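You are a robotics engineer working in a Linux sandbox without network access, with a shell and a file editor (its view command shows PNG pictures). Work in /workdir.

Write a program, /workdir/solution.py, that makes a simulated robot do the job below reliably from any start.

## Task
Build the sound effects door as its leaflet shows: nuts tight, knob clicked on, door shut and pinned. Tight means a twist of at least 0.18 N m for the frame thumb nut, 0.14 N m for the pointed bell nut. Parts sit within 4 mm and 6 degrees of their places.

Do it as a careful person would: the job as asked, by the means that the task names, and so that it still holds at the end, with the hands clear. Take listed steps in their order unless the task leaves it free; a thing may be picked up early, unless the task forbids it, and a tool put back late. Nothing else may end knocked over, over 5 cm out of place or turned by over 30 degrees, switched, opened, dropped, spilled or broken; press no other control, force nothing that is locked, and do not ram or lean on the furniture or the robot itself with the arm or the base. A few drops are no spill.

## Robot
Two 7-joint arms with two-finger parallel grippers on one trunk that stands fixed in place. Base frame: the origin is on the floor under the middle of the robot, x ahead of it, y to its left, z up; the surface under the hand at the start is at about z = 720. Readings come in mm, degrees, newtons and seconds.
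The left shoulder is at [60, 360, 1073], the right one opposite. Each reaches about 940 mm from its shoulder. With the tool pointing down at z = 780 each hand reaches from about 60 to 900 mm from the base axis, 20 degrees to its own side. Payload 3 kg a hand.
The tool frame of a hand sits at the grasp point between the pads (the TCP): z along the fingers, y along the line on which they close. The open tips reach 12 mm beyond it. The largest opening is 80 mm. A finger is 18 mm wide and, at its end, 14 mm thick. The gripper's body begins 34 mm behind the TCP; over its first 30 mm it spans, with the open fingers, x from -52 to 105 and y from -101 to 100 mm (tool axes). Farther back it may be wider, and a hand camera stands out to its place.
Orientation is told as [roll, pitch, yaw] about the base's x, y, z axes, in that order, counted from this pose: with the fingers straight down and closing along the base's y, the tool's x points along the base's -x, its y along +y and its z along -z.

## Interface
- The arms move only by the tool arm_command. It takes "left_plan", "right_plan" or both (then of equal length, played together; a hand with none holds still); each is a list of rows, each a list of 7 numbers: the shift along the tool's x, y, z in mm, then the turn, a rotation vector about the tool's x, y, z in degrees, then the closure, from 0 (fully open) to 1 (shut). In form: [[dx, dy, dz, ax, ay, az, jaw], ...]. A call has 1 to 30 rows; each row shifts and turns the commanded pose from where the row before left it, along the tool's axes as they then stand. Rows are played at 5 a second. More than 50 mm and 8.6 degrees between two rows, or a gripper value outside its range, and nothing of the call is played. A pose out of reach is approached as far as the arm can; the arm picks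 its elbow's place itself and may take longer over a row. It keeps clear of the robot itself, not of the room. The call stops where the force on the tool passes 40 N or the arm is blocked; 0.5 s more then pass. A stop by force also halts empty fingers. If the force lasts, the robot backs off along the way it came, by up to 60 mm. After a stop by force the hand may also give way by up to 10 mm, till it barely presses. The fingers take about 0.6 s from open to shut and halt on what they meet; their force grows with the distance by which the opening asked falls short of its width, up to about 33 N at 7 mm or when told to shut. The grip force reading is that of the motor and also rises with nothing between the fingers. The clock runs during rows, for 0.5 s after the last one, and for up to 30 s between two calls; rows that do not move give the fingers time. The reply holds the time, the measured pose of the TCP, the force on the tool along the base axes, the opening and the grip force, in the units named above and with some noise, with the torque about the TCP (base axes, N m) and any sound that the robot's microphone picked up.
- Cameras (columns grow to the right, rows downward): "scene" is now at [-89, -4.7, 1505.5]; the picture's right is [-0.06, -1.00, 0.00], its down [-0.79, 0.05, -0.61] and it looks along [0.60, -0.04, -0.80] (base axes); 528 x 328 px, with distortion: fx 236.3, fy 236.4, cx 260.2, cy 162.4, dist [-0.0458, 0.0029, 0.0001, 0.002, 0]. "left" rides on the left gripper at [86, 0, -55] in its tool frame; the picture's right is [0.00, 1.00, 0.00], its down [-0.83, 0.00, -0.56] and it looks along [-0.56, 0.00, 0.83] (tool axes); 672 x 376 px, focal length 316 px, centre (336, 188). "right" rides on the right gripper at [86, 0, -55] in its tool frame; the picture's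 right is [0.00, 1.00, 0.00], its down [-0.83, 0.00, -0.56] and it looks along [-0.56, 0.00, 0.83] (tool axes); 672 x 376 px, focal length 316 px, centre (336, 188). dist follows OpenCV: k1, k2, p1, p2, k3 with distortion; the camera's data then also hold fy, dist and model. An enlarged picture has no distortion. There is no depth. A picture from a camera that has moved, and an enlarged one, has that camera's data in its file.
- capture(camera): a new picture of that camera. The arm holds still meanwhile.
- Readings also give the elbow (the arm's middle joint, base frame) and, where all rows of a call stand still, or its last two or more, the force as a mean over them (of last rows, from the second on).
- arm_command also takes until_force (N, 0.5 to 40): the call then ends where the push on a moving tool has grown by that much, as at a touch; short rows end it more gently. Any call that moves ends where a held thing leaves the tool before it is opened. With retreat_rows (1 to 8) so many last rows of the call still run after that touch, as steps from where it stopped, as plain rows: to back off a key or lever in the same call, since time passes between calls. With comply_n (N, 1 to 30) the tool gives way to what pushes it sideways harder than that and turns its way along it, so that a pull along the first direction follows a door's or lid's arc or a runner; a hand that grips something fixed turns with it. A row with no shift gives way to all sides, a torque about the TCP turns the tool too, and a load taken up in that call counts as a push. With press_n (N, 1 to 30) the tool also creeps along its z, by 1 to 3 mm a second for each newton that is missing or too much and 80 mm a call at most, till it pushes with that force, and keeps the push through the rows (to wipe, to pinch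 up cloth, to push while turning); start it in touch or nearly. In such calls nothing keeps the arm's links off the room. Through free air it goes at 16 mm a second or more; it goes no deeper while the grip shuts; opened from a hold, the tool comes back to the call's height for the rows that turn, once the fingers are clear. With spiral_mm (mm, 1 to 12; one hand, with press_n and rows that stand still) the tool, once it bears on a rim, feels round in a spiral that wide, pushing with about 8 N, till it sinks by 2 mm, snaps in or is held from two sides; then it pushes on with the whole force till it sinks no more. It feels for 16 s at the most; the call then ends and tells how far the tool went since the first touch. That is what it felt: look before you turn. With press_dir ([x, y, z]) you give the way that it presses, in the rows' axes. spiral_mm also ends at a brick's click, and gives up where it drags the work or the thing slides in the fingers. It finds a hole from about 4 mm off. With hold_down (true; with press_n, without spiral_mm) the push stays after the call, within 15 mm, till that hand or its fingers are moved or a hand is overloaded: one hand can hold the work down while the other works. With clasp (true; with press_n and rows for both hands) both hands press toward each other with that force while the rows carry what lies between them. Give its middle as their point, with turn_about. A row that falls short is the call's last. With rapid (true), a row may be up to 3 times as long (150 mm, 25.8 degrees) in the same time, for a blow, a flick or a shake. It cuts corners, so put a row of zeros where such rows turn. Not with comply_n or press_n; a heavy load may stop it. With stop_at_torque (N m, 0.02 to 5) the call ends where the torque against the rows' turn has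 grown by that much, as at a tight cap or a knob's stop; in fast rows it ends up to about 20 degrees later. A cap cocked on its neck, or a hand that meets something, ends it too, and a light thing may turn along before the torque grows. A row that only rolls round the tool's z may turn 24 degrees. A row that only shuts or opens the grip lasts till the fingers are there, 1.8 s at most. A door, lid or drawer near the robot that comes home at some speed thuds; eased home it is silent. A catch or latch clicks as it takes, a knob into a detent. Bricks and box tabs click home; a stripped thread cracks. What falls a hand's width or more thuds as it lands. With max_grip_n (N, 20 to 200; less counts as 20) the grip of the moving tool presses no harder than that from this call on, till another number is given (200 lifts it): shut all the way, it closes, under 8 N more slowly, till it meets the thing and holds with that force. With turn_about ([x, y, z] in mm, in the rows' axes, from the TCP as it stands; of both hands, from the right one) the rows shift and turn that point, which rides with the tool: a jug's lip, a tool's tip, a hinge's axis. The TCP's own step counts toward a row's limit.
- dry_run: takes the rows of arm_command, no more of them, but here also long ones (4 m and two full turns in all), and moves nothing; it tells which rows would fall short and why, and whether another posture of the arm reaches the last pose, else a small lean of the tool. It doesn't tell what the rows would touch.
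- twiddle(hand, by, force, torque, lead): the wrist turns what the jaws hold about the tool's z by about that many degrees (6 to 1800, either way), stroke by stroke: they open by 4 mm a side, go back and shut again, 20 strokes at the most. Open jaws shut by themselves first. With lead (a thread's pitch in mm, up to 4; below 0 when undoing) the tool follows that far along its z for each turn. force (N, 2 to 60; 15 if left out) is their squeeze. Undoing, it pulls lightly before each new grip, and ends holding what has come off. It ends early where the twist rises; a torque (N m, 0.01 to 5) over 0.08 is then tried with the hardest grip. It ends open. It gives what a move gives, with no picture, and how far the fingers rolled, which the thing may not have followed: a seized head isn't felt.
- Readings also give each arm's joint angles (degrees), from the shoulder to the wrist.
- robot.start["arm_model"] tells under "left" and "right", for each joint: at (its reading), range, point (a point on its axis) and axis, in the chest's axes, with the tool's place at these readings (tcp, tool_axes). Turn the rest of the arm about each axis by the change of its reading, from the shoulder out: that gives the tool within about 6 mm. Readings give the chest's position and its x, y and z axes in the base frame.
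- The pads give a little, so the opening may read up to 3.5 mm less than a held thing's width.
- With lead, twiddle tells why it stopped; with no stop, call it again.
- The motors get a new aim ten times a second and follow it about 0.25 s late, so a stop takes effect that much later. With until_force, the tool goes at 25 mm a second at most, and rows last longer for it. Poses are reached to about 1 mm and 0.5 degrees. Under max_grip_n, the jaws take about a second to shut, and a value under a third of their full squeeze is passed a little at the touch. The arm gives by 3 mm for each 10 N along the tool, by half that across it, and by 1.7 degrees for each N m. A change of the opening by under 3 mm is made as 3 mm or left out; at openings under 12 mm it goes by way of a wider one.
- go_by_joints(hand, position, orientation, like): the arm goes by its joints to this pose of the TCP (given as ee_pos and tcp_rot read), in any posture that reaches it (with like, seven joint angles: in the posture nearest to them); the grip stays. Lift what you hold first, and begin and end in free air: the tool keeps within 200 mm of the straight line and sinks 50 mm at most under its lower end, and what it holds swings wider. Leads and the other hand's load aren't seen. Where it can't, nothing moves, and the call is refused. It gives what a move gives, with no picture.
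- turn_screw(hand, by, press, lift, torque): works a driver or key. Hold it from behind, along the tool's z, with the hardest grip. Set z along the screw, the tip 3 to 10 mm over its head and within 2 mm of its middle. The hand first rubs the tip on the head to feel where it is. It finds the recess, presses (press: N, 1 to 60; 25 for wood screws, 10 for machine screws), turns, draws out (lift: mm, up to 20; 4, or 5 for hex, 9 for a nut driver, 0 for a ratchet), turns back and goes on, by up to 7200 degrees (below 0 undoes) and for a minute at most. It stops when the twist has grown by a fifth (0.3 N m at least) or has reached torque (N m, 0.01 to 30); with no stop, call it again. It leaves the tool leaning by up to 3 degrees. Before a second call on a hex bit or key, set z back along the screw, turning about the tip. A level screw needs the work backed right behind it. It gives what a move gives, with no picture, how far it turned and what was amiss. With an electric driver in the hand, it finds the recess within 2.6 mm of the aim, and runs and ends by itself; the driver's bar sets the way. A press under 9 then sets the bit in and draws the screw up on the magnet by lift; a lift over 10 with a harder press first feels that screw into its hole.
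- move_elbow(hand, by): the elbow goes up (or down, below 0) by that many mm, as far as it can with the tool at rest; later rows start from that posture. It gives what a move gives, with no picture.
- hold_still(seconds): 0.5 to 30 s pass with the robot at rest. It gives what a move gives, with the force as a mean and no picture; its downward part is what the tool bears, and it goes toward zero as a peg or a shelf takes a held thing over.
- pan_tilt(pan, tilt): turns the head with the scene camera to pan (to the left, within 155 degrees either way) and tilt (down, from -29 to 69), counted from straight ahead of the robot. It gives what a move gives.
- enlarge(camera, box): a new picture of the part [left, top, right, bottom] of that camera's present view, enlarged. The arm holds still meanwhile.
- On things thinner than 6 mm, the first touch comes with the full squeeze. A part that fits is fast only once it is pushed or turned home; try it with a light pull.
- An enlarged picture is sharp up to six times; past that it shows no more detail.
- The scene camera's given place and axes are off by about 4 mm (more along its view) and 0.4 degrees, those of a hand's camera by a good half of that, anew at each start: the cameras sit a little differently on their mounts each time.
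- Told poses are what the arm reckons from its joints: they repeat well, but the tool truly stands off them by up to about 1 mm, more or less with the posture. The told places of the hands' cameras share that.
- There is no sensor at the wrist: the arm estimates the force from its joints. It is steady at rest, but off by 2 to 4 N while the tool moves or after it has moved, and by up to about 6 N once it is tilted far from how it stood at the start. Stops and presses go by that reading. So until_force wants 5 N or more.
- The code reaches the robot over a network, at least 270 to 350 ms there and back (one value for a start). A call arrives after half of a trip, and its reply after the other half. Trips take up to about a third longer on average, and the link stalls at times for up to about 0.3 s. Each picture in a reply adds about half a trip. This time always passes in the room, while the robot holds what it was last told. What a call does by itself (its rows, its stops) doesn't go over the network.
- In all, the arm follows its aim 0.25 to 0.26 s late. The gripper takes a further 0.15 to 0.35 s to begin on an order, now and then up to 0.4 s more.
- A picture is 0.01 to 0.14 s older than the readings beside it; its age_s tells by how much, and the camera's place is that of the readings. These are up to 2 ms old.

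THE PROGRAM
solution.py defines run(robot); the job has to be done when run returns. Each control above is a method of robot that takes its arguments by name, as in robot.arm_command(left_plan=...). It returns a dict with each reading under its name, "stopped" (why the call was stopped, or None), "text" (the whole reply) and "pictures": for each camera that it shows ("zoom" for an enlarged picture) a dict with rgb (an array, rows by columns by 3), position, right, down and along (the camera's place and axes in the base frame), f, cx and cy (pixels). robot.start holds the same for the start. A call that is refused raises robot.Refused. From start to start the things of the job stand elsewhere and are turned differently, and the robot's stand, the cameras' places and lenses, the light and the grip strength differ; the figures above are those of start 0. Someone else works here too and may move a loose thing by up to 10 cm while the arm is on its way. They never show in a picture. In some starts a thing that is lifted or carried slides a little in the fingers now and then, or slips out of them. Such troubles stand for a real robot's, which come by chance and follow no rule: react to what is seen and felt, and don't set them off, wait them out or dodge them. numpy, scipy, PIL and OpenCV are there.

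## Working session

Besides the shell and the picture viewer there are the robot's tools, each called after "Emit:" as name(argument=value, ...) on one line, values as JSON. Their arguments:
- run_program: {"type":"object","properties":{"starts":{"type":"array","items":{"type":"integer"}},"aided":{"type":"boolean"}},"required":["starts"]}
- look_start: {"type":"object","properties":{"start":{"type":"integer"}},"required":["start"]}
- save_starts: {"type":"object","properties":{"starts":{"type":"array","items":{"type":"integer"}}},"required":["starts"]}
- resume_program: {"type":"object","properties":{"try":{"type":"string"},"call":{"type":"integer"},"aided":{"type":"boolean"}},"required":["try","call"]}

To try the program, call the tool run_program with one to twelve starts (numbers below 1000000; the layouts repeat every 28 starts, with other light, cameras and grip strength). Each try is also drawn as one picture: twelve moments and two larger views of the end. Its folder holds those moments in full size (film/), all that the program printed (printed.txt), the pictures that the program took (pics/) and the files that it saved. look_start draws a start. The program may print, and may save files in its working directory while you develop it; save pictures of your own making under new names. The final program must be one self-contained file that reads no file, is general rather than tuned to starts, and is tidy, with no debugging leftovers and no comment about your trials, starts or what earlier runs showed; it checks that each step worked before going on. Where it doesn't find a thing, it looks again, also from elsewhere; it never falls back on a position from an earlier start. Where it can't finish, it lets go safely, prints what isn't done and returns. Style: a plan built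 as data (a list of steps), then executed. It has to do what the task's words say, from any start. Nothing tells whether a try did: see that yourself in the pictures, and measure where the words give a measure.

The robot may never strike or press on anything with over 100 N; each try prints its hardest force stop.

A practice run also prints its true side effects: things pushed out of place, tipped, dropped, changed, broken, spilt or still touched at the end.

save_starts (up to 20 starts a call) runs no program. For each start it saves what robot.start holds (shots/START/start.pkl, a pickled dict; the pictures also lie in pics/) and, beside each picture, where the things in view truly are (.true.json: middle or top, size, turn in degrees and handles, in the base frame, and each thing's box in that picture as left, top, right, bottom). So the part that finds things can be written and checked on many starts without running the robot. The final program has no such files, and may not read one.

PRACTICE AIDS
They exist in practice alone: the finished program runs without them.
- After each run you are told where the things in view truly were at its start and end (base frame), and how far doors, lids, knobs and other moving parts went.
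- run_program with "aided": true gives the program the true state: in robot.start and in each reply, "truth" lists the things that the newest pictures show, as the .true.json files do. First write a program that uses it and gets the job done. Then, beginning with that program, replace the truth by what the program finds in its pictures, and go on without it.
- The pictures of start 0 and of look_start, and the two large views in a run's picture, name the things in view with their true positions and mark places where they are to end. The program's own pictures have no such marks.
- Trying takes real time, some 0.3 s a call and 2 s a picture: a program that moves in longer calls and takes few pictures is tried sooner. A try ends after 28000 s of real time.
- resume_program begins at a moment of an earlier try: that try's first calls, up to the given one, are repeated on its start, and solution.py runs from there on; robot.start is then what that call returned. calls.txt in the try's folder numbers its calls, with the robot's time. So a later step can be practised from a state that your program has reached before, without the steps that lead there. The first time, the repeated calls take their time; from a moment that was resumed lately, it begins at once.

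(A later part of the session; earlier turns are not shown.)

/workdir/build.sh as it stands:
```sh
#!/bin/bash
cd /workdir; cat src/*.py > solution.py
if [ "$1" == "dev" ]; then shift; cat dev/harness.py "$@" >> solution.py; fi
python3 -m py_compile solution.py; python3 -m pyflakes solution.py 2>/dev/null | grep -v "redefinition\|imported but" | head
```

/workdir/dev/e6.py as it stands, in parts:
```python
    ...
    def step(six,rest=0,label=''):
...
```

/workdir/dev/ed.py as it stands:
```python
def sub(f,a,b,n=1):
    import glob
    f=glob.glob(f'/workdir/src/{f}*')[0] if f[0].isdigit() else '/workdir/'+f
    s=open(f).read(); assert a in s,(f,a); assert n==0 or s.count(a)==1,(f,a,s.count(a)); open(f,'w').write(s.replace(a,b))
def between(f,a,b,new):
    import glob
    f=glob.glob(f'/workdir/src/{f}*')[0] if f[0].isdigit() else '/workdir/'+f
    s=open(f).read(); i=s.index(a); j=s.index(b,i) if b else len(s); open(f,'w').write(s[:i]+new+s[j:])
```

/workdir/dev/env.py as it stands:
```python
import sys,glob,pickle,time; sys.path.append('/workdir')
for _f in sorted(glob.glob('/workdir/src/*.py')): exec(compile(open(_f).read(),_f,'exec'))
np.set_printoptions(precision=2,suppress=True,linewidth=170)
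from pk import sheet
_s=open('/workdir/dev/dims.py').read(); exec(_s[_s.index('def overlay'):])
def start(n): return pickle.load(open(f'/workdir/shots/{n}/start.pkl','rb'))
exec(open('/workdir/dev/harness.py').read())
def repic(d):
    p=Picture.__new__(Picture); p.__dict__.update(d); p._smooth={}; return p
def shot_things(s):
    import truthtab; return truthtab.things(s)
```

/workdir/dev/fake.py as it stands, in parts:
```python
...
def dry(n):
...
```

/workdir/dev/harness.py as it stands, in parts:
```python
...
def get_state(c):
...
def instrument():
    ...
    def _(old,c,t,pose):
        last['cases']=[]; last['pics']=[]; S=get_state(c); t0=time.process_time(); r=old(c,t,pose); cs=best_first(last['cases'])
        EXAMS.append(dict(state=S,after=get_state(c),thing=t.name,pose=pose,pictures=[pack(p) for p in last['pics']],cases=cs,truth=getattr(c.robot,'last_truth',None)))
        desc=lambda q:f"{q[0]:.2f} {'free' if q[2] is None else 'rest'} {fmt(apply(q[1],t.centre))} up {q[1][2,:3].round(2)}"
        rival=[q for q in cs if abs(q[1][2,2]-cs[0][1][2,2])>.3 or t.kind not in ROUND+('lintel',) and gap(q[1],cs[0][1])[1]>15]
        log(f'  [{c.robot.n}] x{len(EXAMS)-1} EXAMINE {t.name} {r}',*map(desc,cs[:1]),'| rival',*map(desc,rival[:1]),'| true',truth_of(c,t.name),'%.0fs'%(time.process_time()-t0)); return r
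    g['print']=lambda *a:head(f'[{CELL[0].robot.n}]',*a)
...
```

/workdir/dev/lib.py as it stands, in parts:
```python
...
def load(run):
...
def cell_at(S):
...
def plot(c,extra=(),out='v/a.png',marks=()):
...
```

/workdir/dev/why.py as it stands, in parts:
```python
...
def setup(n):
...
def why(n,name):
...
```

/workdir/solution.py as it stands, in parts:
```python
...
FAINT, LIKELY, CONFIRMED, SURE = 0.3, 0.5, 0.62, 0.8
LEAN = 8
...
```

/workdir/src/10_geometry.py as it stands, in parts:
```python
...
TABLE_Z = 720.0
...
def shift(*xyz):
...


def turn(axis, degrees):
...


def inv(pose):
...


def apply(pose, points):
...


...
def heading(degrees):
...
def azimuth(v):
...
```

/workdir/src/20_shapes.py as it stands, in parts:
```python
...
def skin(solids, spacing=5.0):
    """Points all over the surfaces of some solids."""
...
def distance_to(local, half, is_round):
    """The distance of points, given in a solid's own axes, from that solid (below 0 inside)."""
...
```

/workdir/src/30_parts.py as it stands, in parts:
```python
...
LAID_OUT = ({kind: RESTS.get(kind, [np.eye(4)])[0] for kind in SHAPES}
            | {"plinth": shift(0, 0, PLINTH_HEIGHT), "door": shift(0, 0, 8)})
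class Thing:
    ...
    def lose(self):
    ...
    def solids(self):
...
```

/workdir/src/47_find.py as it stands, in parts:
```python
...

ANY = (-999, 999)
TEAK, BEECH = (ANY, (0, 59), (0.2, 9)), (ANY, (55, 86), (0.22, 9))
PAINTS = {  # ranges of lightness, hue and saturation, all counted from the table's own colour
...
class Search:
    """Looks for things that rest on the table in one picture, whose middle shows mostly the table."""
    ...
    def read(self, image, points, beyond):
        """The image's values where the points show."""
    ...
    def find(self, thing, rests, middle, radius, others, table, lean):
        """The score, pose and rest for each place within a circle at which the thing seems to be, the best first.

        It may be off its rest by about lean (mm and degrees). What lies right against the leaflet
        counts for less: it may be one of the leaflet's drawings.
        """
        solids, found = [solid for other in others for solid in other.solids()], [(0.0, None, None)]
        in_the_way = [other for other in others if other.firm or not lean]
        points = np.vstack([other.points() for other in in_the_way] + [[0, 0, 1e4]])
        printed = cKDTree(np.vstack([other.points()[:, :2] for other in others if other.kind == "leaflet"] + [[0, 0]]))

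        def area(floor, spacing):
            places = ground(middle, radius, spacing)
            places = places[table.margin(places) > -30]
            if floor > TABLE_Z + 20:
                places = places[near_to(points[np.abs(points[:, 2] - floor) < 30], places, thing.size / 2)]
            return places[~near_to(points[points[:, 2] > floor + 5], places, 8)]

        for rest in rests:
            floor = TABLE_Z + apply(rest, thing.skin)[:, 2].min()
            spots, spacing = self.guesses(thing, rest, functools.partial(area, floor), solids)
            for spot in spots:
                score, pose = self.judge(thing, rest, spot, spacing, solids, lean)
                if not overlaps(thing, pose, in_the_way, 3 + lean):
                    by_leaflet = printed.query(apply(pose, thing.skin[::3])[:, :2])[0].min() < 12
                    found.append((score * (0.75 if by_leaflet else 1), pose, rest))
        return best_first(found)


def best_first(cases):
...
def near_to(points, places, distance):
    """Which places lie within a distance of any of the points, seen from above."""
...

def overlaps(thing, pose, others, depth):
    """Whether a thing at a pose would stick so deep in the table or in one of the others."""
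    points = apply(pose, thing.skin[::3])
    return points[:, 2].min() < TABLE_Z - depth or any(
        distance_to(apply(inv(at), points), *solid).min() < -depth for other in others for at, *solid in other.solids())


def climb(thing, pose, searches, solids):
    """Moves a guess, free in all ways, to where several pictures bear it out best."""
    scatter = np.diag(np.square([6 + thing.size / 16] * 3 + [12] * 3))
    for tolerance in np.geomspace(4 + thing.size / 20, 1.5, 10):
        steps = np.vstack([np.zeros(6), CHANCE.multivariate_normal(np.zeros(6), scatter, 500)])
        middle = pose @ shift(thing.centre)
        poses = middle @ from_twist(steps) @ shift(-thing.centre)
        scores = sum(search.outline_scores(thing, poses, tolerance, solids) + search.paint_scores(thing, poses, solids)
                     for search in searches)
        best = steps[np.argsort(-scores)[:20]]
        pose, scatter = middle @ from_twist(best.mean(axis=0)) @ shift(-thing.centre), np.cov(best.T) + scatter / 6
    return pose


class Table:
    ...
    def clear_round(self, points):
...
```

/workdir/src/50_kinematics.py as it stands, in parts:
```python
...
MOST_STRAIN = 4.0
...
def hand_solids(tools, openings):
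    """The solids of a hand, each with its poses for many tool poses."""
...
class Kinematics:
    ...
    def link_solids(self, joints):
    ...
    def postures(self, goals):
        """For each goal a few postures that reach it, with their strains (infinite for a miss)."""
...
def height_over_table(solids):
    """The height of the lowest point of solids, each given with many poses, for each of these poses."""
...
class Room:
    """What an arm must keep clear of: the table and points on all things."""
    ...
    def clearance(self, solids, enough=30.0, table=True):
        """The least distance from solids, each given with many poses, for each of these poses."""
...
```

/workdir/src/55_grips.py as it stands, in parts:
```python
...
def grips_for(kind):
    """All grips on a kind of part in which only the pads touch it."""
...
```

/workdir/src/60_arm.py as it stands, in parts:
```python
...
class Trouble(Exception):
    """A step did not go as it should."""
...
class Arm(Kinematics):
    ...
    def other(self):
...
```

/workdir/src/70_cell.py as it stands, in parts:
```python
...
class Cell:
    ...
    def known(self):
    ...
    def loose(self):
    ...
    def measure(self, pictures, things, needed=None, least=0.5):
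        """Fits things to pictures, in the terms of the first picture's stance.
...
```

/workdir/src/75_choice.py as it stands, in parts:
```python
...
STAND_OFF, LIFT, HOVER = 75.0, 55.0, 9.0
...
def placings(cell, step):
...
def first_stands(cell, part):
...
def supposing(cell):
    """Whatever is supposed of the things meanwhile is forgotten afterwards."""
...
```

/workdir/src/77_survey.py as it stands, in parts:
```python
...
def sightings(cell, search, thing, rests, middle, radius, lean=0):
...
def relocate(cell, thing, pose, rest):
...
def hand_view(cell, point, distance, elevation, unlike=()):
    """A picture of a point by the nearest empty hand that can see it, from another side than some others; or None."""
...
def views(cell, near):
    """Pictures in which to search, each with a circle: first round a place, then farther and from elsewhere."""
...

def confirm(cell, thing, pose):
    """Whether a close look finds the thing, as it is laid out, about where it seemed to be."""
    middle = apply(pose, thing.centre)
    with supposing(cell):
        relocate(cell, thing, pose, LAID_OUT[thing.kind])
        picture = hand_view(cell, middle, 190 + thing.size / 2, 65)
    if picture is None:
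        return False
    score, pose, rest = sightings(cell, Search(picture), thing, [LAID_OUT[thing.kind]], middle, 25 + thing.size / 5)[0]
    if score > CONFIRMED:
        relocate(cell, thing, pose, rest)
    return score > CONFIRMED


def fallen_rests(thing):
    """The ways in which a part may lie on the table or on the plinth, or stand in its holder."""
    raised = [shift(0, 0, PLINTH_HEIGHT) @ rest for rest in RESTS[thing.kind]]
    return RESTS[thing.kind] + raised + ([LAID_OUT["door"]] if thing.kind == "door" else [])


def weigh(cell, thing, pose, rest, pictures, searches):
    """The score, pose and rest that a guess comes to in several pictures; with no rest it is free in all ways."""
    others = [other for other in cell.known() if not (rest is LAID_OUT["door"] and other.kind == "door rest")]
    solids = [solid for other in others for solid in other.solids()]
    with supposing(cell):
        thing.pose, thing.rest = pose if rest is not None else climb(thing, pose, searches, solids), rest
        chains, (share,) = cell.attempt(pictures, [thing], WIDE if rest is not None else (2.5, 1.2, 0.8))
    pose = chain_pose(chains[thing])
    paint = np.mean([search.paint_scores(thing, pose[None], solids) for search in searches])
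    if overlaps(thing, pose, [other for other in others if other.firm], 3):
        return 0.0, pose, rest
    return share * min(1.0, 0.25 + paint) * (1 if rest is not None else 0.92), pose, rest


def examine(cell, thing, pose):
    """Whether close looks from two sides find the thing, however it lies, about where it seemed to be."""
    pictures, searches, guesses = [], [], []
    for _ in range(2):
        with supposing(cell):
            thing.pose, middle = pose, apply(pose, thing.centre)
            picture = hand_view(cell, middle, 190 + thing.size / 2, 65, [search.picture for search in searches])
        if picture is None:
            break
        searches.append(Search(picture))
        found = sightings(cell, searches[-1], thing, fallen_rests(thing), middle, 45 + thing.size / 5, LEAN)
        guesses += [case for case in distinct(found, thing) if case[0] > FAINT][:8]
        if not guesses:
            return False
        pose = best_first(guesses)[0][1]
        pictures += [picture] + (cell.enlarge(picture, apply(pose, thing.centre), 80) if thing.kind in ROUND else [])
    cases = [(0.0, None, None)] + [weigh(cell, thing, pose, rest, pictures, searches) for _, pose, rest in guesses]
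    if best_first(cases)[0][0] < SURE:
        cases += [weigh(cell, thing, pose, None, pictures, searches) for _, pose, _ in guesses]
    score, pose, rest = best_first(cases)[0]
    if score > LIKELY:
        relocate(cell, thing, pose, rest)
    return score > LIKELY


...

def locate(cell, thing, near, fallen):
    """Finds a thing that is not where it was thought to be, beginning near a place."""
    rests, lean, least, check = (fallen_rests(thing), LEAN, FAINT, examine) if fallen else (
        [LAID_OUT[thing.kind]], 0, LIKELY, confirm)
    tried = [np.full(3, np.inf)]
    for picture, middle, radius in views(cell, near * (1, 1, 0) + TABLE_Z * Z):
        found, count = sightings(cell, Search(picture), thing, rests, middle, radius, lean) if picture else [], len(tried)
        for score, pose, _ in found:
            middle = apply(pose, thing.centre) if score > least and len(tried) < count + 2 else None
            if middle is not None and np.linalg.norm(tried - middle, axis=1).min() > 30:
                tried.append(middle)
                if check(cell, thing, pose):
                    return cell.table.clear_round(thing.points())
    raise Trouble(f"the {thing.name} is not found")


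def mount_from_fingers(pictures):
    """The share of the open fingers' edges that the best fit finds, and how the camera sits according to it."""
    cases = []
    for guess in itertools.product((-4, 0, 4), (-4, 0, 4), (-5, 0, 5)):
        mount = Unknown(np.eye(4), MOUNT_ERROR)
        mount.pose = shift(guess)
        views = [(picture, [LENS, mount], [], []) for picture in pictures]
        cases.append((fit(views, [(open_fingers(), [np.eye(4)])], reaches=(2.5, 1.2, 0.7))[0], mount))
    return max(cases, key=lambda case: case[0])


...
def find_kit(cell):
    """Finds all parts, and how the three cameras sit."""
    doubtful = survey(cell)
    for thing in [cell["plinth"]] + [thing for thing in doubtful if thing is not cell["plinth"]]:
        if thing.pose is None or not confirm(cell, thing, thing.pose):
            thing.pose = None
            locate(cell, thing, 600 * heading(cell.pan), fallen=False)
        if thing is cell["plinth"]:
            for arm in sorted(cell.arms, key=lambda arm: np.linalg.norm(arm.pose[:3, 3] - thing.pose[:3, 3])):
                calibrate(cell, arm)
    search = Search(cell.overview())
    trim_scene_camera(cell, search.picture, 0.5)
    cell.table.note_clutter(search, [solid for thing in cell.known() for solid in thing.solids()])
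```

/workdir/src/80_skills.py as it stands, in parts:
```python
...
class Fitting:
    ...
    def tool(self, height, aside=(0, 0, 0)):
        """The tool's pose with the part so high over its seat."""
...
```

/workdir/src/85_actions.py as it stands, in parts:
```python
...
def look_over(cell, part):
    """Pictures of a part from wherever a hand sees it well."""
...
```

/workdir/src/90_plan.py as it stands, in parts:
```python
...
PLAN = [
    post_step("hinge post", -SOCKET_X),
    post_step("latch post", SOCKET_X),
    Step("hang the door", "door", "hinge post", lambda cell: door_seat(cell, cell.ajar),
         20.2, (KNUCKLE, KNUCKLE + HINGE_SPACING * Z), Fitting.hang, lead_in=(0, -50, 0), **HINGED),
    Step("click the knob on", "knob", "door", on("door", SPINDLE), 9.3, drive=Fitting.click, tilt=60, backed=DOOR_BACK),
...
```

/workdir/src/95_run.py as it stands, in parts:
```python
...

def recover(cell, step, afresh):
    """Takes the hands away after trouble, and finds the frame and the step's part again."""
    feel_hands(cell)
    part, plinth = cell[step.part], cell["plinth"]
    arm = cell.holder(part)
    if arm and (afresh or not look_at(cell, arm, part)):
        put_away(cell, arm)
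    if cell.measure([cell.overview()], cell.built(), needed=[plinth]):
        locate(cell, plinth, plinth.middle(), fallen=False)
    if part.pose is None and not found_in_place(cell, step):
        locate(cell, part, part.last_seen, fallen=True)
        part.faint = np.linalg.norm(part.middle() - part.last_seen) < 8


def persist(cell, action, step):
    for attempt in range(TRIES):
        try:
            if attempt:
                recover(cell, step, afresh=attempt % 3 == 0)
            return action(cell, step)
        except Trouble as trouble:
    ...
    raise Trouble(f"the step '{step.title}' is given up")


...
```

```bash
cd /workdir; cat > /tmp/e.py <<'EOF'
exec(open('/workdir/dev/ed.py').read())
between('47','def overlaps(','def climb(','''def overlaps(thing, pose, others, depth):
    """Whether a thing at a pose would stick so deep in one of the others."""
    points = apply(pose, thing.skin[::3])
    return any(distance_to(apply(inv(at), points), *solid).min() < -depth for other in others for at, *solid in other.solids())


''')
sub('77',"if overlaps(thing, pose, [other for other in others if other.firm], 3):","if overlaps(thing, pose, [other for other in others if other.firm], 3) or apply(pose, thing.skin)[:, 2].min() < TABLE_Z - 3:")
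between('77','def confirm(','def fallen_rests(','''def confirm(cell, thing, pose):
    """The score, pose and rest from a close look at a thing that seems to be about there, as it is laid out."""
    middle = apply(pose, thing.centre)
    with supposing(cell):
        relocate(cell, thing, pose, LAID_OUT[thing.kind])
        picture = hand_view(cell, middle, 190 + thing.size / 2, 65)
    if picture is None:
        return NOT_FOUND
    return sightings(cell, Search(picture), thing, [LAID_OUT[thing.kind]], middle, 25 + thing.size / 5)[0]


''')
sub('77','''"""Whether close looks from two sides find the thing, however it lies, about where it seemed to be."""''','''"""The score, pose and rest from two close looks at a thing that seems to be about there, however it lies."""''')
sub('77','''        if not guesses:
            return False
''','''        if not guesses:
            return NOT_FOUND
''')
sub('77','cases = [(0.0, None, None)] + [weigh','cases = [NOT_FOUND] + [weigh')
sub('77','''    score, pose, rest = best_first(cases)[0]
    if score > LIKELY:
        relocate(cell, thing, pose, rest)
    return score > LIKELY
''','''    return best_first(cases)[0]
''')
between('77','def locate(','def mount_from_fingers(','''def locate(cell, thing, near, fallen):
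    """Finds a thing that is not where it was thought to be, beginning near a place.

    The longer nothing better is found, the weaker a sighting will do.
    """
    rests, lean, least, check = (fallen_rests(thing), LEAN, FAINT, examine) if fallen else (
        [LAID_OUT[thing.kind]], 0, LIKELY, confirm)
    tried, best = [np.full(3, np.inf)], NOT_FOUND
    for count, (picture, middle, radius) in enumerate(views(cell, near * (1, 1, 0) + TABLE_Z * Z)):
        found = sightings(cell, Search(picture), thing, rests, middle, radius, lean) if picture else []
        enough, most = max(0.76 - 0.03 * count, LIKELY + 0.05), len(tried) + 2
        for pose in (pose for score, pose, _ in found if score > least):
            if best[0] < enough and len(tried) < most and np.linalg.norm(tried - apply(pose, thing.centre), axis=1).min() > 30:
                tried.append(apply(pose, thing.centre))
                best = best_first([best, check(cell, thing, pose)])[0]
        if best[0] >= enough:
            relocate(cell, thing, *best[1:])
            return cell.table.clear_round(thing.points())
    raise Trouble(f"the {thing.name} is not found")


''')
sub('77','''        if thing.pose is None or not confirm(cell, thing, thing.pose):
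            thing.pose = None
''','''        score, thing.pose, _ = NOT_FOUND if thing.pose is None else confirm(cell, thing, thing.pose)
        if score < CONFIRMED:
            thing.pose = None
''')
sub('77','''            locate(cell, thing, 600 * heading(cell.pan), fallen=False)
''','''            locate(cell, thing, 600 * heading(cell.pan), fallen=False)
        relocate(cell, thing, thing.pose, thing.rest)
''')
sub('47','[(0.0, None, None)]\n','[NOT_FOUND]\n')
sub('47','ANY = (-999, 999)\n','NOT_FOUND = (0.0, None, None)\nANY = (-999, 999)\n')
EOF
python3 /tmp/e.py; cat src/50_kinematics.py | sed -n 1,190p
```

```text
# ---------------------------------------------------------------- the arms' build

LINKS = [turn(X, tilt) @ shift(out, 0, up) for out, up, tilt in (
    (0, 0, 0), (0, 0, -90), (0, 316, 90), (82.5, 0, 90), (-82.5, 384, -90), (0, 0, 90), (88, 0, 90))]
FLANGE_TO_TOOL = shift(0, 0, 207) @ turn(Z, 180)
EASY_POSTURE = np.array([0.0, 0, 0, -110, 0, 130, 0])
LENS = shift(85.63, 0, -54.55) @ turn(Y, -34.1) @ turn(Z, 90)
HAND_VIEW = np.array([1.0, 0.56])
PAD_MIDDLE = 3.5
MOST_STRAIN = 4.0
BERTH = 15.0


def slab(low, high, at=np.eye(4)):
    return Shape().box(low, high, at=at, edges=False).solids[0]


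def rod(a, b, radius):
    a, b = np.array(a, float), np.array(b, float)
    return shift((a + b) / 2) @ align(Z, b - a), np.array([radius, radius, np.linalg.norm(b - a) / 2]), True


def arm_solids(mirror):
    """The solids of the right arm, or of its mirror image, each with the link that carries it."""
    return [
        (2, rod((0, 0, -316), (0, 0, 0), 65)),
        (3, rod((0, 0, -80), (0, 0, 80), 70)),
        (4, rod((0, 0, -384), (0, 0, -200), 60)),
        (4, slab((-52, -69, -230), (52, 69, 52), shift(0, 59 * mirror, 0))),
        (5, rod((0, 0, -48 * mirror), (0, 0, 20 * mirror), 50)),
        (5, slab((0, -48, -42), (88, 50, 42))),
        (6, rod((0, 0, -85), (0, 0, 30), 46)),
    ]


PALM_SOLIDS = [
    slab((-21, -103, -100), (21, 103, -34)),
    slab((-32, -32, -102), (32, 32, -85)),
    slab((-53, -18, -82), (-28, 18, -44)),
    slab((-14, -16, -15), (14, 16, 15), shift(94, 0, -66) @ turn(Y, -34)),
    rod((30, 0, -92), (90, 0, -66), 8),
    slab((-32, -92, -152), (32, 92, -100)),
    rod((0, 0, -200), (0, 0, -108), 46),
]
FINGER_SOLIDS = [
    slab((-8.8, 0, -5.5), (8.8, 14.5, 12)),
    slab((-9.6, 8, -16), (9.6, 21, -5.5)),
    slab((-10.5, 13, -34), (10.5, 26, -16)),
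]
FINGER_EDGES = [
    ((-8.75, 1.5, -5.65), (-8.75, 7, -5.65)), ((8.75, 1.5, -5.55), (8.75, 8, -5.55)),
    ((8.75, 9.8, -5), (8.75, 9.8, 9)), ((8.75, 14.7, -5), (8.75, 14.6, 9)), ((6.5, 2, 11.6), (6.5, 13, 11.6)),
    ((8.75, 16.05, -6), (10.5, 24.35, -21)), ((-8.75, 7.95, -6), (-10.5, 17.1, -21)),
]


def open_fingers():
    """The edges of the wide open fingers that the hand's own camera sees."""
    shape, facing = Shape(), unit(X - Z)
    for ends, side in itertools.product(FINGER_EDGES, (1, -1)):
        shape.line(*(np.add(ends, 40 * Y) * (1, side, 1)), facing, facing)
    return shape


def hand_solids(tools, openings):
    """The solids of a hand, each with its poses for many tool poses."""
    spread = np.tile(np.eye(4), (len(tools), 1, 1))
    spread[:, 1, 3] = np.divide(openings, 2)
    fingers = [tools @ side @ spread for side in (np.eye(4), turn(Z, 180))]
    return carry(tools, PALM_SOLIDS) + [solid for finger in fingers for solid in carry(finger, FINGER_SOLIDS)]


def carry(poses, solids):
    return [(poses @ at, half, is_round) for at, half, is_round in solids]


def single(solids):
    """Solids that were given with many poses, in the first of these."""
    return [(poses[0], half, is_round) for poses, half, is_round in solids]


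def every(solids):
    return [(pose, half, is_round) for poses, half, is_round in solids for pose in poses]


class Kinematics:
    """One arm's joints. Angles are counted alike for both arms, whose readings mirror each other."""

    def __init__(self, side, start):
        model = start["arm_model"][side]
        mirror = 1 if side == "right" else -1
        self.signs, self.zeros = np.array([mirror, 1, mirror, -1, mirror, -1, mirror]), 180.0 * np.eye(7)[5]
        self.links = arm_solids(mirror)
        self.shoulder = np.add(start["chest position"], model["point"][0])
        self.low, self.high = np.sort(self.from_reading(np.array(model["range"]).T), axis=0)

    def from_reading(self, angles):
        return self.signs * np.asarray(angles) + self.zeros

    def to_reading(self, joints):
        return (joints - self.zeros) * self.signs

    def frames(self, joints):
        """The poses of the seven links and of the tool, for many postures at once."""
        angles = np.radians(joints)
        spins = np.zeros(angles.shape + (4, 4)) + np.eye(4)
        spins[..., 0, 0] = spins[..., 1, 1] = np.cos(angles)
        spins[..., 1, 0], spins[..., 0, 1] = np.sin(angles), -np.sin(angles)
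        poses = [shift(self.shoulder)]
        for i, link in enumerate(LINKS):
            poses.append(poses[-1] @ link @ spins[..., i, :, :])
        return np.stack(poses[1:] + [poses[-1] @ FLANGE_TO_TOOL], axis=-3)

    def tool(self, joints):
        return self.frames(joints)[..., 7, :, :]

    def link_solids(self, joints):
        frames = self.frames(np.atleast_2d(joints))
        return [(frames[:, link] @ at, half, is_round) for link, (at, half, is_round) in self.links]

    def solve(self, goals, joints, rounds=12, ease=0.0):
        """Postures near the given ones that reach the goals, and which of them do."""
        joints = np.array(joints, float)
        for done in range(rounds + 1):
            frames = self.frames(joints)
            tool, axes = frames[:, 7], frames[:, :7, :3, 2]
            spin = Rotation.from_matrix(goals[:, :3, :3] @ tool[:, :3, :3].transpose(0, 2, 1))
            miss = np.c_[(goals[:, :3, 3] - tool[:, :3, 3]) / 300, spin.as_rotvec()]
            if done == rounds:
                return joints, np.linalg.norm(miss, axis=1) < 0.003
            slopes = np.concatenate([np.cross(axes, tool[:, None, :3, 3] - frames[:, :7, :3, 3]) / 300, axes], axis=2)
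            inverse = slopes @ np.linalg.inv(slopes.transpose(0, 2, 1) @ slopes + 5e-4 * np.eye(6))
            wish = np.radians(self.relief(joints)) * ease * (done < rounds - 6)
            step = wish + (inverse @ (miss - dot(slopes.transpose(0, 2, 1), wish[:, None]))[..., None])[..., 0]
            step *= np.minimum(1, 0.4 / np.maximum(np.abs(step).max(axis=1, keepdims=True), 1e-9))
            joints = np.clip(joints + np.degrees(step), self.low + 2, self.high - 2)

    def relief(self, joints):
        """The change of each joint that would ease the posture."""
        pushed = np.maximum(self.low + 30 - joints, 0) - np.maximum(joints - self.high + 30, 0)
        return (EASY_POSTURE - joints) * np.array([0.2, 0.1, 0.6, 0, 0.25, 0, 0]) + pushed

    def strain(self, joints):
        """Near 0 for an easy posture; above 1 close to a joint's end or to full stretch."""
        room = np.minimum(joints - self.low, self.high - joints)
        room[..., 3] = np.minimum(room[..., 3], -joints[..., 3] - 27)
        cramped = (np.maximum(30 - room, 0) / 20) ** 3
        twisted = (joints - EASY_POSTURE) / np.array([200, 200, 100, 1e4, 220, 300, 500])
        return cramped.sum(axis=-1) + (twisted ** 2).sum(axis=-1)

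    def postures(self, goals):
        """For each goal a few postures that reach it, with their strains (infinite for a miss)."""
        spins = (-150, -50, 50, 150)
        seeds = np.tile(EASY_POSTURE, (len(goals), len(spins), 1))
        seeds[..., 0] = azimuth((goals[:, :3, 3] - 200 * goals[:, :3, 2] - self.shoulder).T)[:, None]
        seeds[..., 6] = np.clip(spins, self.low[6] + 10, self.high[6] - 10)
        joints, reached = self.solve(np.repeat(goals, len(spins), axis=0), seeds.reshape(-1, 7), 36, 0.5)
        strain = np.where(reached, self.strain(joints), np.inf)
        return joints.reshape(seeds.shape), strain.reshape(seeds.shape[:2])


def height_over_table(solids):
    """The height of the lowest point of solids, each given with many poses, for each of these poses."""
    heights = []
    for poses, half, is_round in solids:
        up = np.abs(poses[:, 2, :3])
        below = np.hypot(up[:, 0], up[:, 1]) * half[0] + up[:, 2] * half[2] if is_round else up @ half
        heights.append(poses[:, 2, 3] - below - TABLE_Z)
    return np.min(heights, axis=0)


class Room:
    """What an arm must keep clear of: the table and points on all things."""

    def __init__(self, points):
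        self.points, self.tree = points, cKDTree(points)

    def clearance(self, solids, enough=30.0, table=True):
        """The least distance from solids, each given with many poses, for each of these poses."""
        least = np.minimum(height_over_table(solids) if table else np.inf, np.full(len(solids[0][0]), float(enough)))
        for poses, half, is_round in solids:
            span = np.linalg.norm(half[1:] if is_round else half)
            nearest = self.tree.query(poses[:, :3, 3], distance_upper_bound=span + enough)[0]
            for i in np.flatnonzero((nearest - span < least) & (least > -5)):
                near = self.points[self.tree.query_ball_point(poses[i, :3, 3], span + max(least[i], 0) + 1e-3)]
                local = (near - poses[i, :3, 3]) @ poses[i, :3, :3]
                least[i] = distance_to(local, half, is_round).min(initial=least[i])
        return least
```

```bash
cd /workdir; tail -22 runs/027_start10/log.txt | cut -c1-200; cat > /tmp/k.py <<'EOF'
exec(open('/workdir/dev/lib.py').read())
D=load('027_start10'); c=cell_at(D['states']['end']); st=[s for s in PLAN if s.part=='dome'][0]; part=c['dome']
f=lambda L:[f'{s.arm.side[0]}{s.grip.tilt:.0f}:{s.cost:.1f}' for s in sorted(L,key=lambda s:s.cost)[:6]]
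print(part.pose[:3,3],c['plinth'].pose[:3,3],azimuth(c['plinth'].pose[:3,0]))
print('starts',f(first_stands(c,part)),'ends',f(placings(c,st)))
plot(c,marks=[(part.points(),Rd)])
EOF
python3 /tmp/k.py
```

```text
[863] Trouble with the step 'put the dome on': no way is found to fit the dome.
== recover 863 call 863 t=2293 cpu=455
  [875] m86 s1 plinth 0.98 
[875] Trouble with the step 'put the dome on': no way is found to fit the dome.
== recover 875 call 875 t=2312 cpu=462
  [885] m87 s1 plinth 0.98 
[885] Trouble with the step 'put the dome on': no way is found to fit the dome.
== recover 885 call 885 t=2324 cpu=468
  [895] m88 s1 plinth 0.99 
[895] Trouble with the step 'put the dome on': no way is found to fit the dome.
== recover 895 call 895 t=2336 cpu=474
  [905] m89 s1 plinth 0.98 
[905] Trouble with the step 'put the dome on': no way is found to fit the dome.
== recover 905 call 905 t=2347 cpu=480
  [915] m90 s1 plinth 0.99 
[915] Trouble with the step 'put the dome on': no way is found to fit the dome.
== recover 915 call 915 t=2358 cpu=484
  [925] m91 s1 plinth 0.98 
[925] Trouble with the step 'put the dome on': no way is found to fit the dome.
[925] Stopping: the step 'put the dome on' is given up.
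[925] Not done: put the dome on; tighten the bell nut.
== end call 925 t=2368 cpu=489
[768.33   1.03 720.04] [573.56  -1.47 759.77] -124.26979618749
starts [] ends ['r0:0.1', 'r0:0.1', 'l0:0.1', 'l0:0.1', 'r14:0.1', 'r14:0.1']
```

View /workdir/v/a.png

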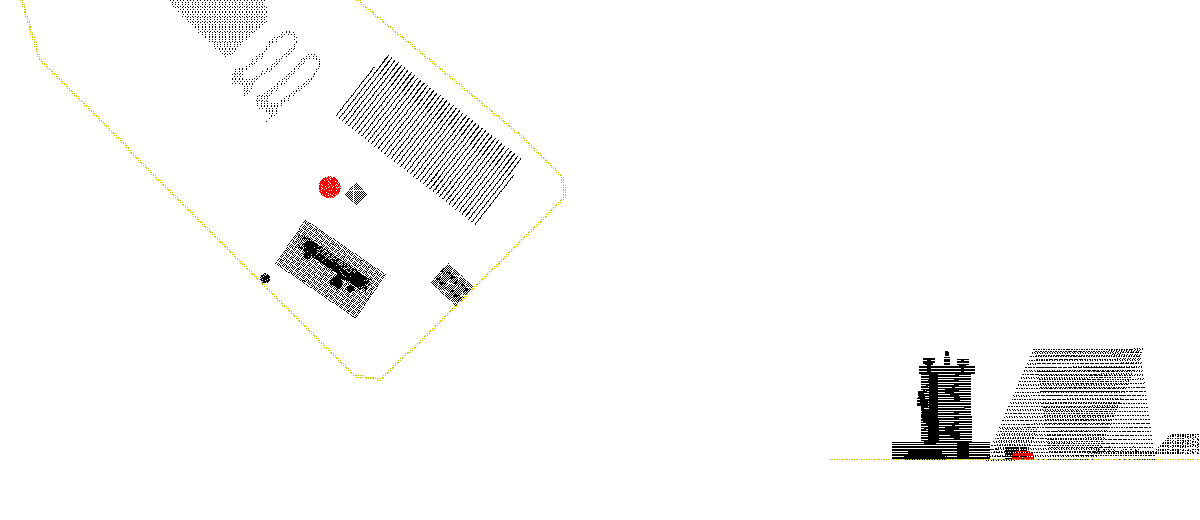

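```bash
cd /workdir; cat > /tmp/k.py <<'EOF'
exec(open('/workdir/dev/lib.py').read())
D=load('027_start10'); c=cell_at(D['states']['end']); part=c['dome']
for arm in c.arms:
  room=c.room(arm.other.solids(arm.other.parked,loaded=False),without=[part])
  for g in grips_for('dome'):
    if not g.fits: continue
    out=[]
    for a in range(0,360,10):
        T=part.pose@turn(Z,a)@g.tool
        J,s=arm.postures(T[None]); k=s[0].argmin()
        if s[0,k]<MOST_STRAIN:
            h=room.clearance(hand_solids(T[None],g.opening),25,False)[0]; l=room.clearance(arm.link_solids(J[0,k]),60)[0]
            T2=shift(0,0,LIFT)@T; T0=T@shift(0,0,-STAND_OFF)
            h0=room.clearance(hand_solids(np.array([T0,T2]),g.opening),25,False).min()
            out.append((min(h,h0,l-18),f'{a}: s{s[0,k]:.1f} h{h:.0f}/{h0:.0f} l{l:.0f}'))
    print(arm.side,'%.0f'%g.tilt,[o[1] for o in sorted(out)[::-1][:3]])
EOF
python3 /tmp/k.py
```

```text
left 0 ['70: s2.8 h8/25 l-44', '60: s2.3 h8/25 l-44', '350: s2.2 h-2/25 l-45']
left 0 ['250: s2.8 h8/25 l-44', '240: s2.3 h8/25 l-44', '170: s2.2 h-2/25 l-45']
left 14 ['60: s1.2 h4/25 l-34', '70: s0.4 h4/25 l-38', '80: s0.6 h4/21 l-43']
left 14 ['60: s1.2 h4/25 l-34', '70: s0.3 h4/25 l-38', '80: s0.2 h4/21 l-44']
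left 25 ['60: s1.7 h2/25 l-17', '70: s0.3 h-1/25 l-25', '80: s0.2 h-0/21 l-38']
left 25 ['60: s1.8 h2/25 l-17', '70: s0.3 h-1/25 l-25', '80: s0.2 h-0/21 l-38']
left 35 ['70: s0.3 h-5/25 l-9', '80: s0.2 h-4/21 l-24', '150: s0.3 h-15/-17 l-27']
left 35 ['70: s0.3 h-5/25 l-9', '80: s0.2 h-4/21 l-24', '150: s0.2 h-6/-15 l-28']
left 45 ['70: s0.4 h-10/25 l14', '80: s0.2 h-10/21 l-1', '130: s0.4 h-6/-12 l-12']
left 45 ['70: s0.4 h-10/25 l14', '80: s0.3 h-10/21 l-1', '130: s0.3 h-7/-12 l-18']
left 53 ['70: s0.7 h-12/25 l34', '90: s0.3 h-13/11 l5', '80: s0.3 h-14/21 l22']
left 53 ['70: s0.8 h-12/25 l34', '90: s0.3 h-13/11 l5', '80: s0.3 h-14/21 l22']
left 45 ['70: s0.4 h-8/25 l19', '80: s0.2 h-10/21 l4', '130: s0.5 h-11/-17 l-7']
left 45 ['70: s0.4 h-8/25 l19', '80: s0.3 h-10/21 l4', '130: s0.3 h-6/-17 l-12']
right 0 ['350: s3.2 h-2/25 l-52', '0: s3.2 h0/25 l-52', '10: s3.2 h5/25 l-52']
right 0 ['170: s3.2 h-2/25 l-52', '180: s3.2 h0/25 l-52', '190: s3.2 h5/25 l-52']
right 14 ['280: s1.0 h14/25 l-24', '270: s0.4 h15/25 l-25', '260: s0.8 h15/25 l-29']
right 14 ['280: s1.0 h14/25 l-24', '270: s0.3 h15/25 l-26', '260: s0.2 h15/25 l-29']
right 25 ['280: s1.2 h5/25 l5', '270: s0.2 h4/25 l3', '260: s0.2 h4/25 l-5']
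right 25 ['280: s1.2 h9/25 l5', '270: s0.2 h9/25 l3', '260: s0.2 h9/25 l-7']
right 35 ['280: s2.7 h-2/25 l32', '270: s0.2 h-5/25 l35', '260: s0.2 h-5/25 l25']
right 35 ['260: s0.2 h3/25 l25', '270: s0.3 h3/25 l35', '280: s2.8 h3/21 l32']
right 45 ['270: s0.3 h-9/25 l54', '260: s0.2 h-12/25 l51', '240: s0.3 h-12/25 l13']
right 45 ['250: s0.3 h-2/14 l33', '260: s0.3 h-2/15 l51', '270: s0.3 h-3/16 l54']
right 53 ['260: s0.3 h-7/16 l49', '250: s0.3 h-7/18 l43', '240: s0.3 h-7/17 l23']
right 53 ['260: s0.3 h-7/8 l49', '250: s0.3 h-7/7 l43', '240: s0.4 h-7/8 l23']
right 45 ['270: s0.3 h-6/22 l50', '260: s0.2 h-12/25 l55', '250: s0.2 h-12/25 l37']
right 45 ['250: s0.3 h-3/20 l37', '260: s0.2 h-3/22 l55', '270: s0.3 h-3/12 l50']
```

```bash
cd /workdir; cat > /tmp/e.py <<'EOF'
exec(open('/workdir/dev/ed.py').read())
sub('95','''def recover(cell, step, afresh):''','''def look_round(cell, part):
    """Finds the parts anew that a fallen one has knocked aside."""
    for other in cell.loose():
        if other is not part and not other.firm and near_to(part.points(), other.points(), 25).any():
            if cell.measure(look_over(cell, other), [other], least=CONFIRMED):
                other.lose()
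                locate(cell, other, other.last_seen, fallen=True)


def recover(cell, step, afresh):''')
sub('95','''        part.faint = np.linalg.norm(part.middle() - part.last_seen) < 8
''','''        part.faint = np.linalg.norm(part.middle() - part.last_seen) < 8
        look_round(cell, part)
''')
sub('95','''            if attempt:
                recover(cell, step, afresh=attempt % 3 == 0)''','''            if attempt or cell[step.part].pose is None:
                recover(cell, step, afresh=attempt % 3 == 0)''')
sub('dev/harness.py',"EXAMINE {t.name} {r}'","EXAMINE {t.name}'")
EOF
python3 /tmp/e.py; ./build.sh dev; (python3 dev/fake.py 0 1 2 3 4 5 6 7 8 9 10 11 12 13 > /tmp/a.txt 2>&1 &  python3 dev/fake.py 14 15 16 17 18 19 20 21 22 23 24 25 26 27 > /tmp/b.txt 2>&1; wait); cat /tmp/a.txt /tmp/b.txt | cut -c1-400
```

```text
Still running in the background as job /tmp/bash_jobs.1000/6c1075490b91 (pid 7270).
```

```bash
cat /tmp/bash_jobs.1000/6c1075490b91/stdout | cut -c1-330
```

```text
0 MOVE knob r0 0.2 | latch l90@45>r45@153 1.3 | pin r90>l40 2.2 59s
1 MO ajar 105 | MOVE knob l53 4.3 | MOVE secon l14 1.1 | MOVE dome l45 1.1 | hinge l90@151>r120@-19>l45@153 2.7 | latch r90@45>l45@153 1.5 | pin r65>l20@45 2.8 104s
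2 hinge l90@75>r105@150>l70@76 2.6 47s
3 MOVE pin l90 0.4 | MOVE secon l25 0.6 59s
4 MOVE first l0 0.3 | !! 'pin the door': no way is found to fit the pin. | !! 'pin the door': no way is found to fit the pin. | !! Stopping: the step 'pin the door' is given up. | !! Not done: pin the door; lay the lintel on the posts; tighten a thumb nut on the hinge post; tighten a thumb nut on the latch post; put the dome on;
5 MOVE pin l90 1.8 | MOVE bell  r14 1.0 71s
6 hinge l90@-17>r45@153 1.5 58s
7 MOVE first l14 0.4 | hinge l90@-17>r45@153 1.5 | pin r90>l40 2.5 70s
8 MOVE pin r115 1.5 | MOVE secon r25 0.8 | hinge r120@-19>l70@76>r45@153 4.5 53s
9 MOVE pin l90 1.4 77s
10 MOVE knob r0 0.3 | MOVE pin r90 2.0 | MOVE secon r25 0.9 | hinge l90@75>r45@153 1.5 | !! 'click the knob on': the left arm was stopped: out of reach 22. 107s
11 MOVE secon l0 0.3 | hinge l90@-17>r105@150>l70@76 2.7 82s
12 hinge l105@-18>r105@150>l70@76 2.8 | latch l90@-17>r45@153 1.4 156s
13 MOVE dome l25 0.8 | MOVE bell  r14 0.8 43s
14 MOVE pin r115 0.5 | MOVE secon l14 0.4 | MOVE dome l25 1.0 | hinge l90@75>r45@153 1.5 | latch l90@-17>r45@153 1.7 95s
15 latch l90@-17>r45@153 1.5 | pin l90>r40 1.9 51s
16 MOVE knob l25 0.6 | MOVE pin l90 0.4 | hinge l90@75>r45@153 1.3 | latch r90@-17>l45@153 1.6 | pin r90>l10@45 2.0 83s
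17 MOVE secon l0 0.2 | MOVE dome l14 1.2 | MOVE bell  r0 0.9 | hinge l90@75>r45@153 1.6 | latch l90@-17>r45@153 1.4 | pin r90>l40 2.1 72s
18 MOVE secon l35 0.7 | latch l90@-17>r45@153 1.5 55s
19 MOVE bell  r14 0.6 | hinge l90@-17>r105@150>l70@76 2.9 | latch l90@45>r45@153 1.3 | pin r90>l40 2.1 60s
20 hinge l90@75>r45@153 1.4 | latch l90@45>r45@153 1.4 59s
21 hinge l90@75>r45@153 1.4 46s
22 MOVE dome l35 1.8 | MOVE bell  r14 0.4 | pin r90>l40 2.5 57s
23 MOVE dome l25 1.3 | MOVE bell  l0 0.3 | hinge l105@-18>r45@153 1.8 | latch l90@45>r45@153 1.3 | MOVE pin r115 0.7 76s
24 MOVE knob l25 0.7 | MOVE first l14 0.4 | MOVE secon l0 0.2 | pin l90>r40 2.3 85s
25 MOVE pin l115 2.1 | hinge l90@-17>r105@150>l70@76 2.8 | latch l90@45>r45@153 1.3 54s
26 MOVE pin r90 1.0 | MOVE first l14 0.6 | hinge l90@75>r45@153 1.3 | latch l105@-18>r45@153 1.4 71s
27 MOVE first l25 1.1 | hinge l90@75>r45@153 1.5 39s
```

```bash
cd /workdir; cat > /tmp/k.py <<'EOF'
exec(open('/workdir/dev/fake.py').read().split("if __name__")[0])
os.environ['ALL']='1'
r=dry(4); c=r.cell
st=[s for s in PLAN if s.part=='pin'][0]; part=c['pin']
f=lambda L:[f'{s.arm.side[0]}{s.grip.tilt:.0f}:{s.cost:.1f}' for s in sorted(L,key=lambda s:s.cost)[:8]]
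print(part.pose[:3,3],c['plinth'].pose[:3,3],azimuth(c['plinth'].pose[:3,0]),part.handy)
print('starts',f(first_stands(c,part)),'ends',f(placings(c,st)))
plot(c,marks=[(part.points(),Rd)]); pickle.dump(get_state(c),open('/tmp/S4.pkl','wb'))
EOF
python3 /tmp/k.py | cut -c1-700
```

```text
4 MOVE first l0 0.3 | wl2 1.6 | hinge l90@151 0.7 | wr2 3.0 | wl2 1.8 | latch l75@152 0.7 | wl2 2.5 | wr2 1.4 | door r15@149 0.2 | wl1 1.5 | knob l14 1.5 | !! 'pin the door': no way is found to fit the pin. | !! 'pin the door': no way is found to fit the pin. | !! Stopping: the step 'pin the door' is given up. | !! Not done: pin the door; lay the lintel on the posts; tighten a thumb nut on the hinge post; tighten a thumb nut on the latch post; put the dome on; tighten the bell nut. 88s
[916.84 238.14 726.7 ] [672. 184. 760.] -135.0 False
starts [] ends ['r40:0.4', 'l40:0.4', 'r50:0.5', 'l40:0.5', 'l50:0.5', 'l65:0.6', 'l50:0.6', 'l90:0.6']
```

View /workdir/v/a.png

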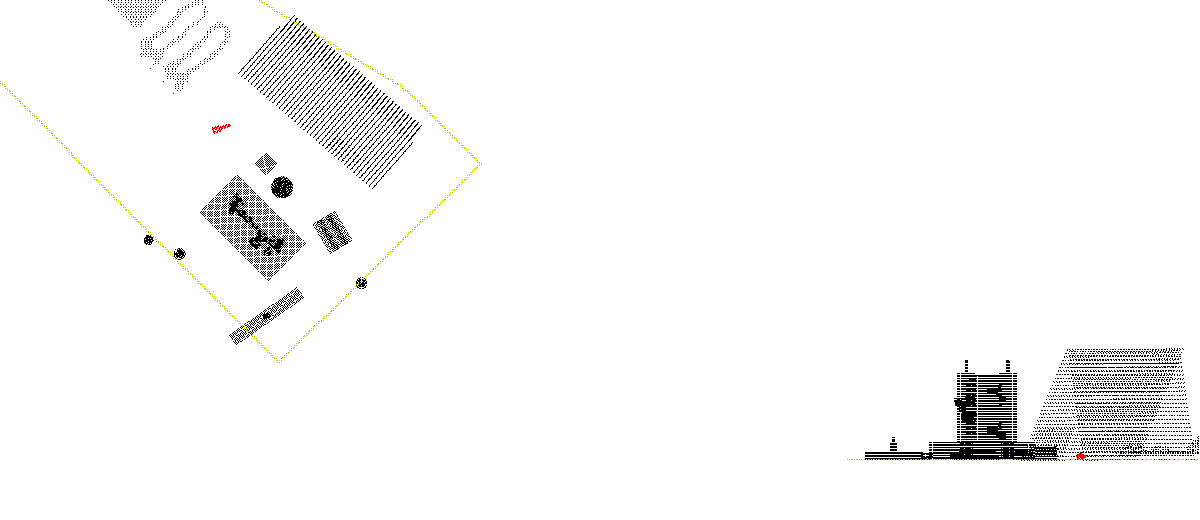

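```bash
cd /workdir; grep -n "fetch\|Trouble\|scene pin " runs/026_start4/log.txt | cut -c1-160 | head -20; cat > /tmp/k.py <<'EOF'
exec(open('/workdir/dev/why.py').read().split("if __name__=='__main__':\n    for a")[0])
c=setup(4); st=[s for s in PLAN if s.part=='pin'][0]; part=c['pin']
f=lambda L:[f'{s.arm.side[0]}{s.grip.tilt:.0f}@{s.grip.tool[2,3]:.0f}{"" if s.grip.fits else "F"}:{s.cost:.1f}' for s in sorted(L,key=lambda s:s.cost)[:8]]
print(part.pose[:3,3],f(first_stands(c,part)))
arm=c.arms[0]; room=c.room(without=[part])
for g in grips_for('pin'):
    out=[]
    for a in range(0,360,10):
        T=part.pose@turn(Z,a)@g.tool
        if height_over_table(hand_solids(T[None],g.opening))[0]<1.2: continue
        J,s=arm.postures(T[None]); k=s[0].argmin()
        if s[0,k]<30: out.append((round(s[0,k],1),a,room.clearance(hand_solids(T[None],g.opening),25,False)[0].round(),room.clearance(arm.link_solids(J[0,k]),60)[0].round()))
    if out: print('%.0f'%g.tilt,g.tool[:3,3].round(),g.width,sorted(out)[:2])
EOF
python3 /tmp/k.py | cut -c1-300
```

```text
7:  [12] f6 scene pin block 0.99/0.00 [824.2 152.9 734.9] 
11:  [12] f10 scene pin 0.81/0.60 [908.2 264.5 726.5] [910.0, 258.0, 727.0] yaw -161.0 tilt 90
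22:  fetch pin l90 1.9
28:  fetch dome l0 0.3
35:  fetch hinge post l90@151 0.7
45:  fetch latch post l75@152 0.7
55:  fetch door r15@149 0.2
64:  fetch knob l14 1.4
75:  fetch pin l65 0.8
84:  fetch lintel l0 0.3
94:  fetch first nut l0 0.5
107:  fetch second nut l0 0.5
120:  fetch dome l0 0.1
130:  fetch bell nut l0 0.6
[916.84 238.14 726.7 ] []
90 [10. -2. 21.] 42.0 [(np.float64(0.8), 10, np.float64(-11.0), np.float64(12.0))]
90 [10. -2. 21.] 42.0 [(np.float64(0.4), 0, np.float64(6.0), np.float64(-14.0)), (np.float64(0.5), 350, np.float64(-0.0), np.float64(-20.0))]
```

```bash
cd /workdir; cat > /tmp/k.py <<'EOF'
exec(open('/workdir/dev/why.py').read().split("if __name__=='__main__':\n    for a")[0])
c=setup(4); part=c['pin']; arm=c.arms[0]; room=c.room(without=[part])
for g in grips_for('pin'):
    T=part.pose@g.tool
    if g.width<40 or height_over_table(hand_solids(T[None],g.opening))[0]<1.2: continue
    J,s=arm.postures(T[None]); k=s[0].argmin()
    if s[0,k]<30:
        j=J[0,k]; print(j.round(),s.round(1))
        for t in c.known():
            d=[Room(t.points()).clearance([L],60,False)[0].round() for L in arm.link_solids(j)]
            if min(d)<40: print(t.name,d)
        print('table',[height_over_table([L])[0].round() for L in arm.link_solids(j)])
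        plot(c,[(arm,j,B)],marks=[(part.points(),Rd)])
EOF
python3 /tmp/k.py | cut -c1-300
```

```text
[-15.  79.  15. -52.  27. 164. 121.] [[inf inf 0.4 0.4]]
plinth [np.float64(60.0), np.float64(60.0), np.float64(60.0), np.float64(-14.0), np.float64(38.0), np.float64(46.0), np.float64(60.0)]
table [np.float64(289.0), np.float64(245.0), np.float64(229.0), np.float64(15.0), np.float64(78.0), np.float64(86.0), np.float64(123.0)]
```

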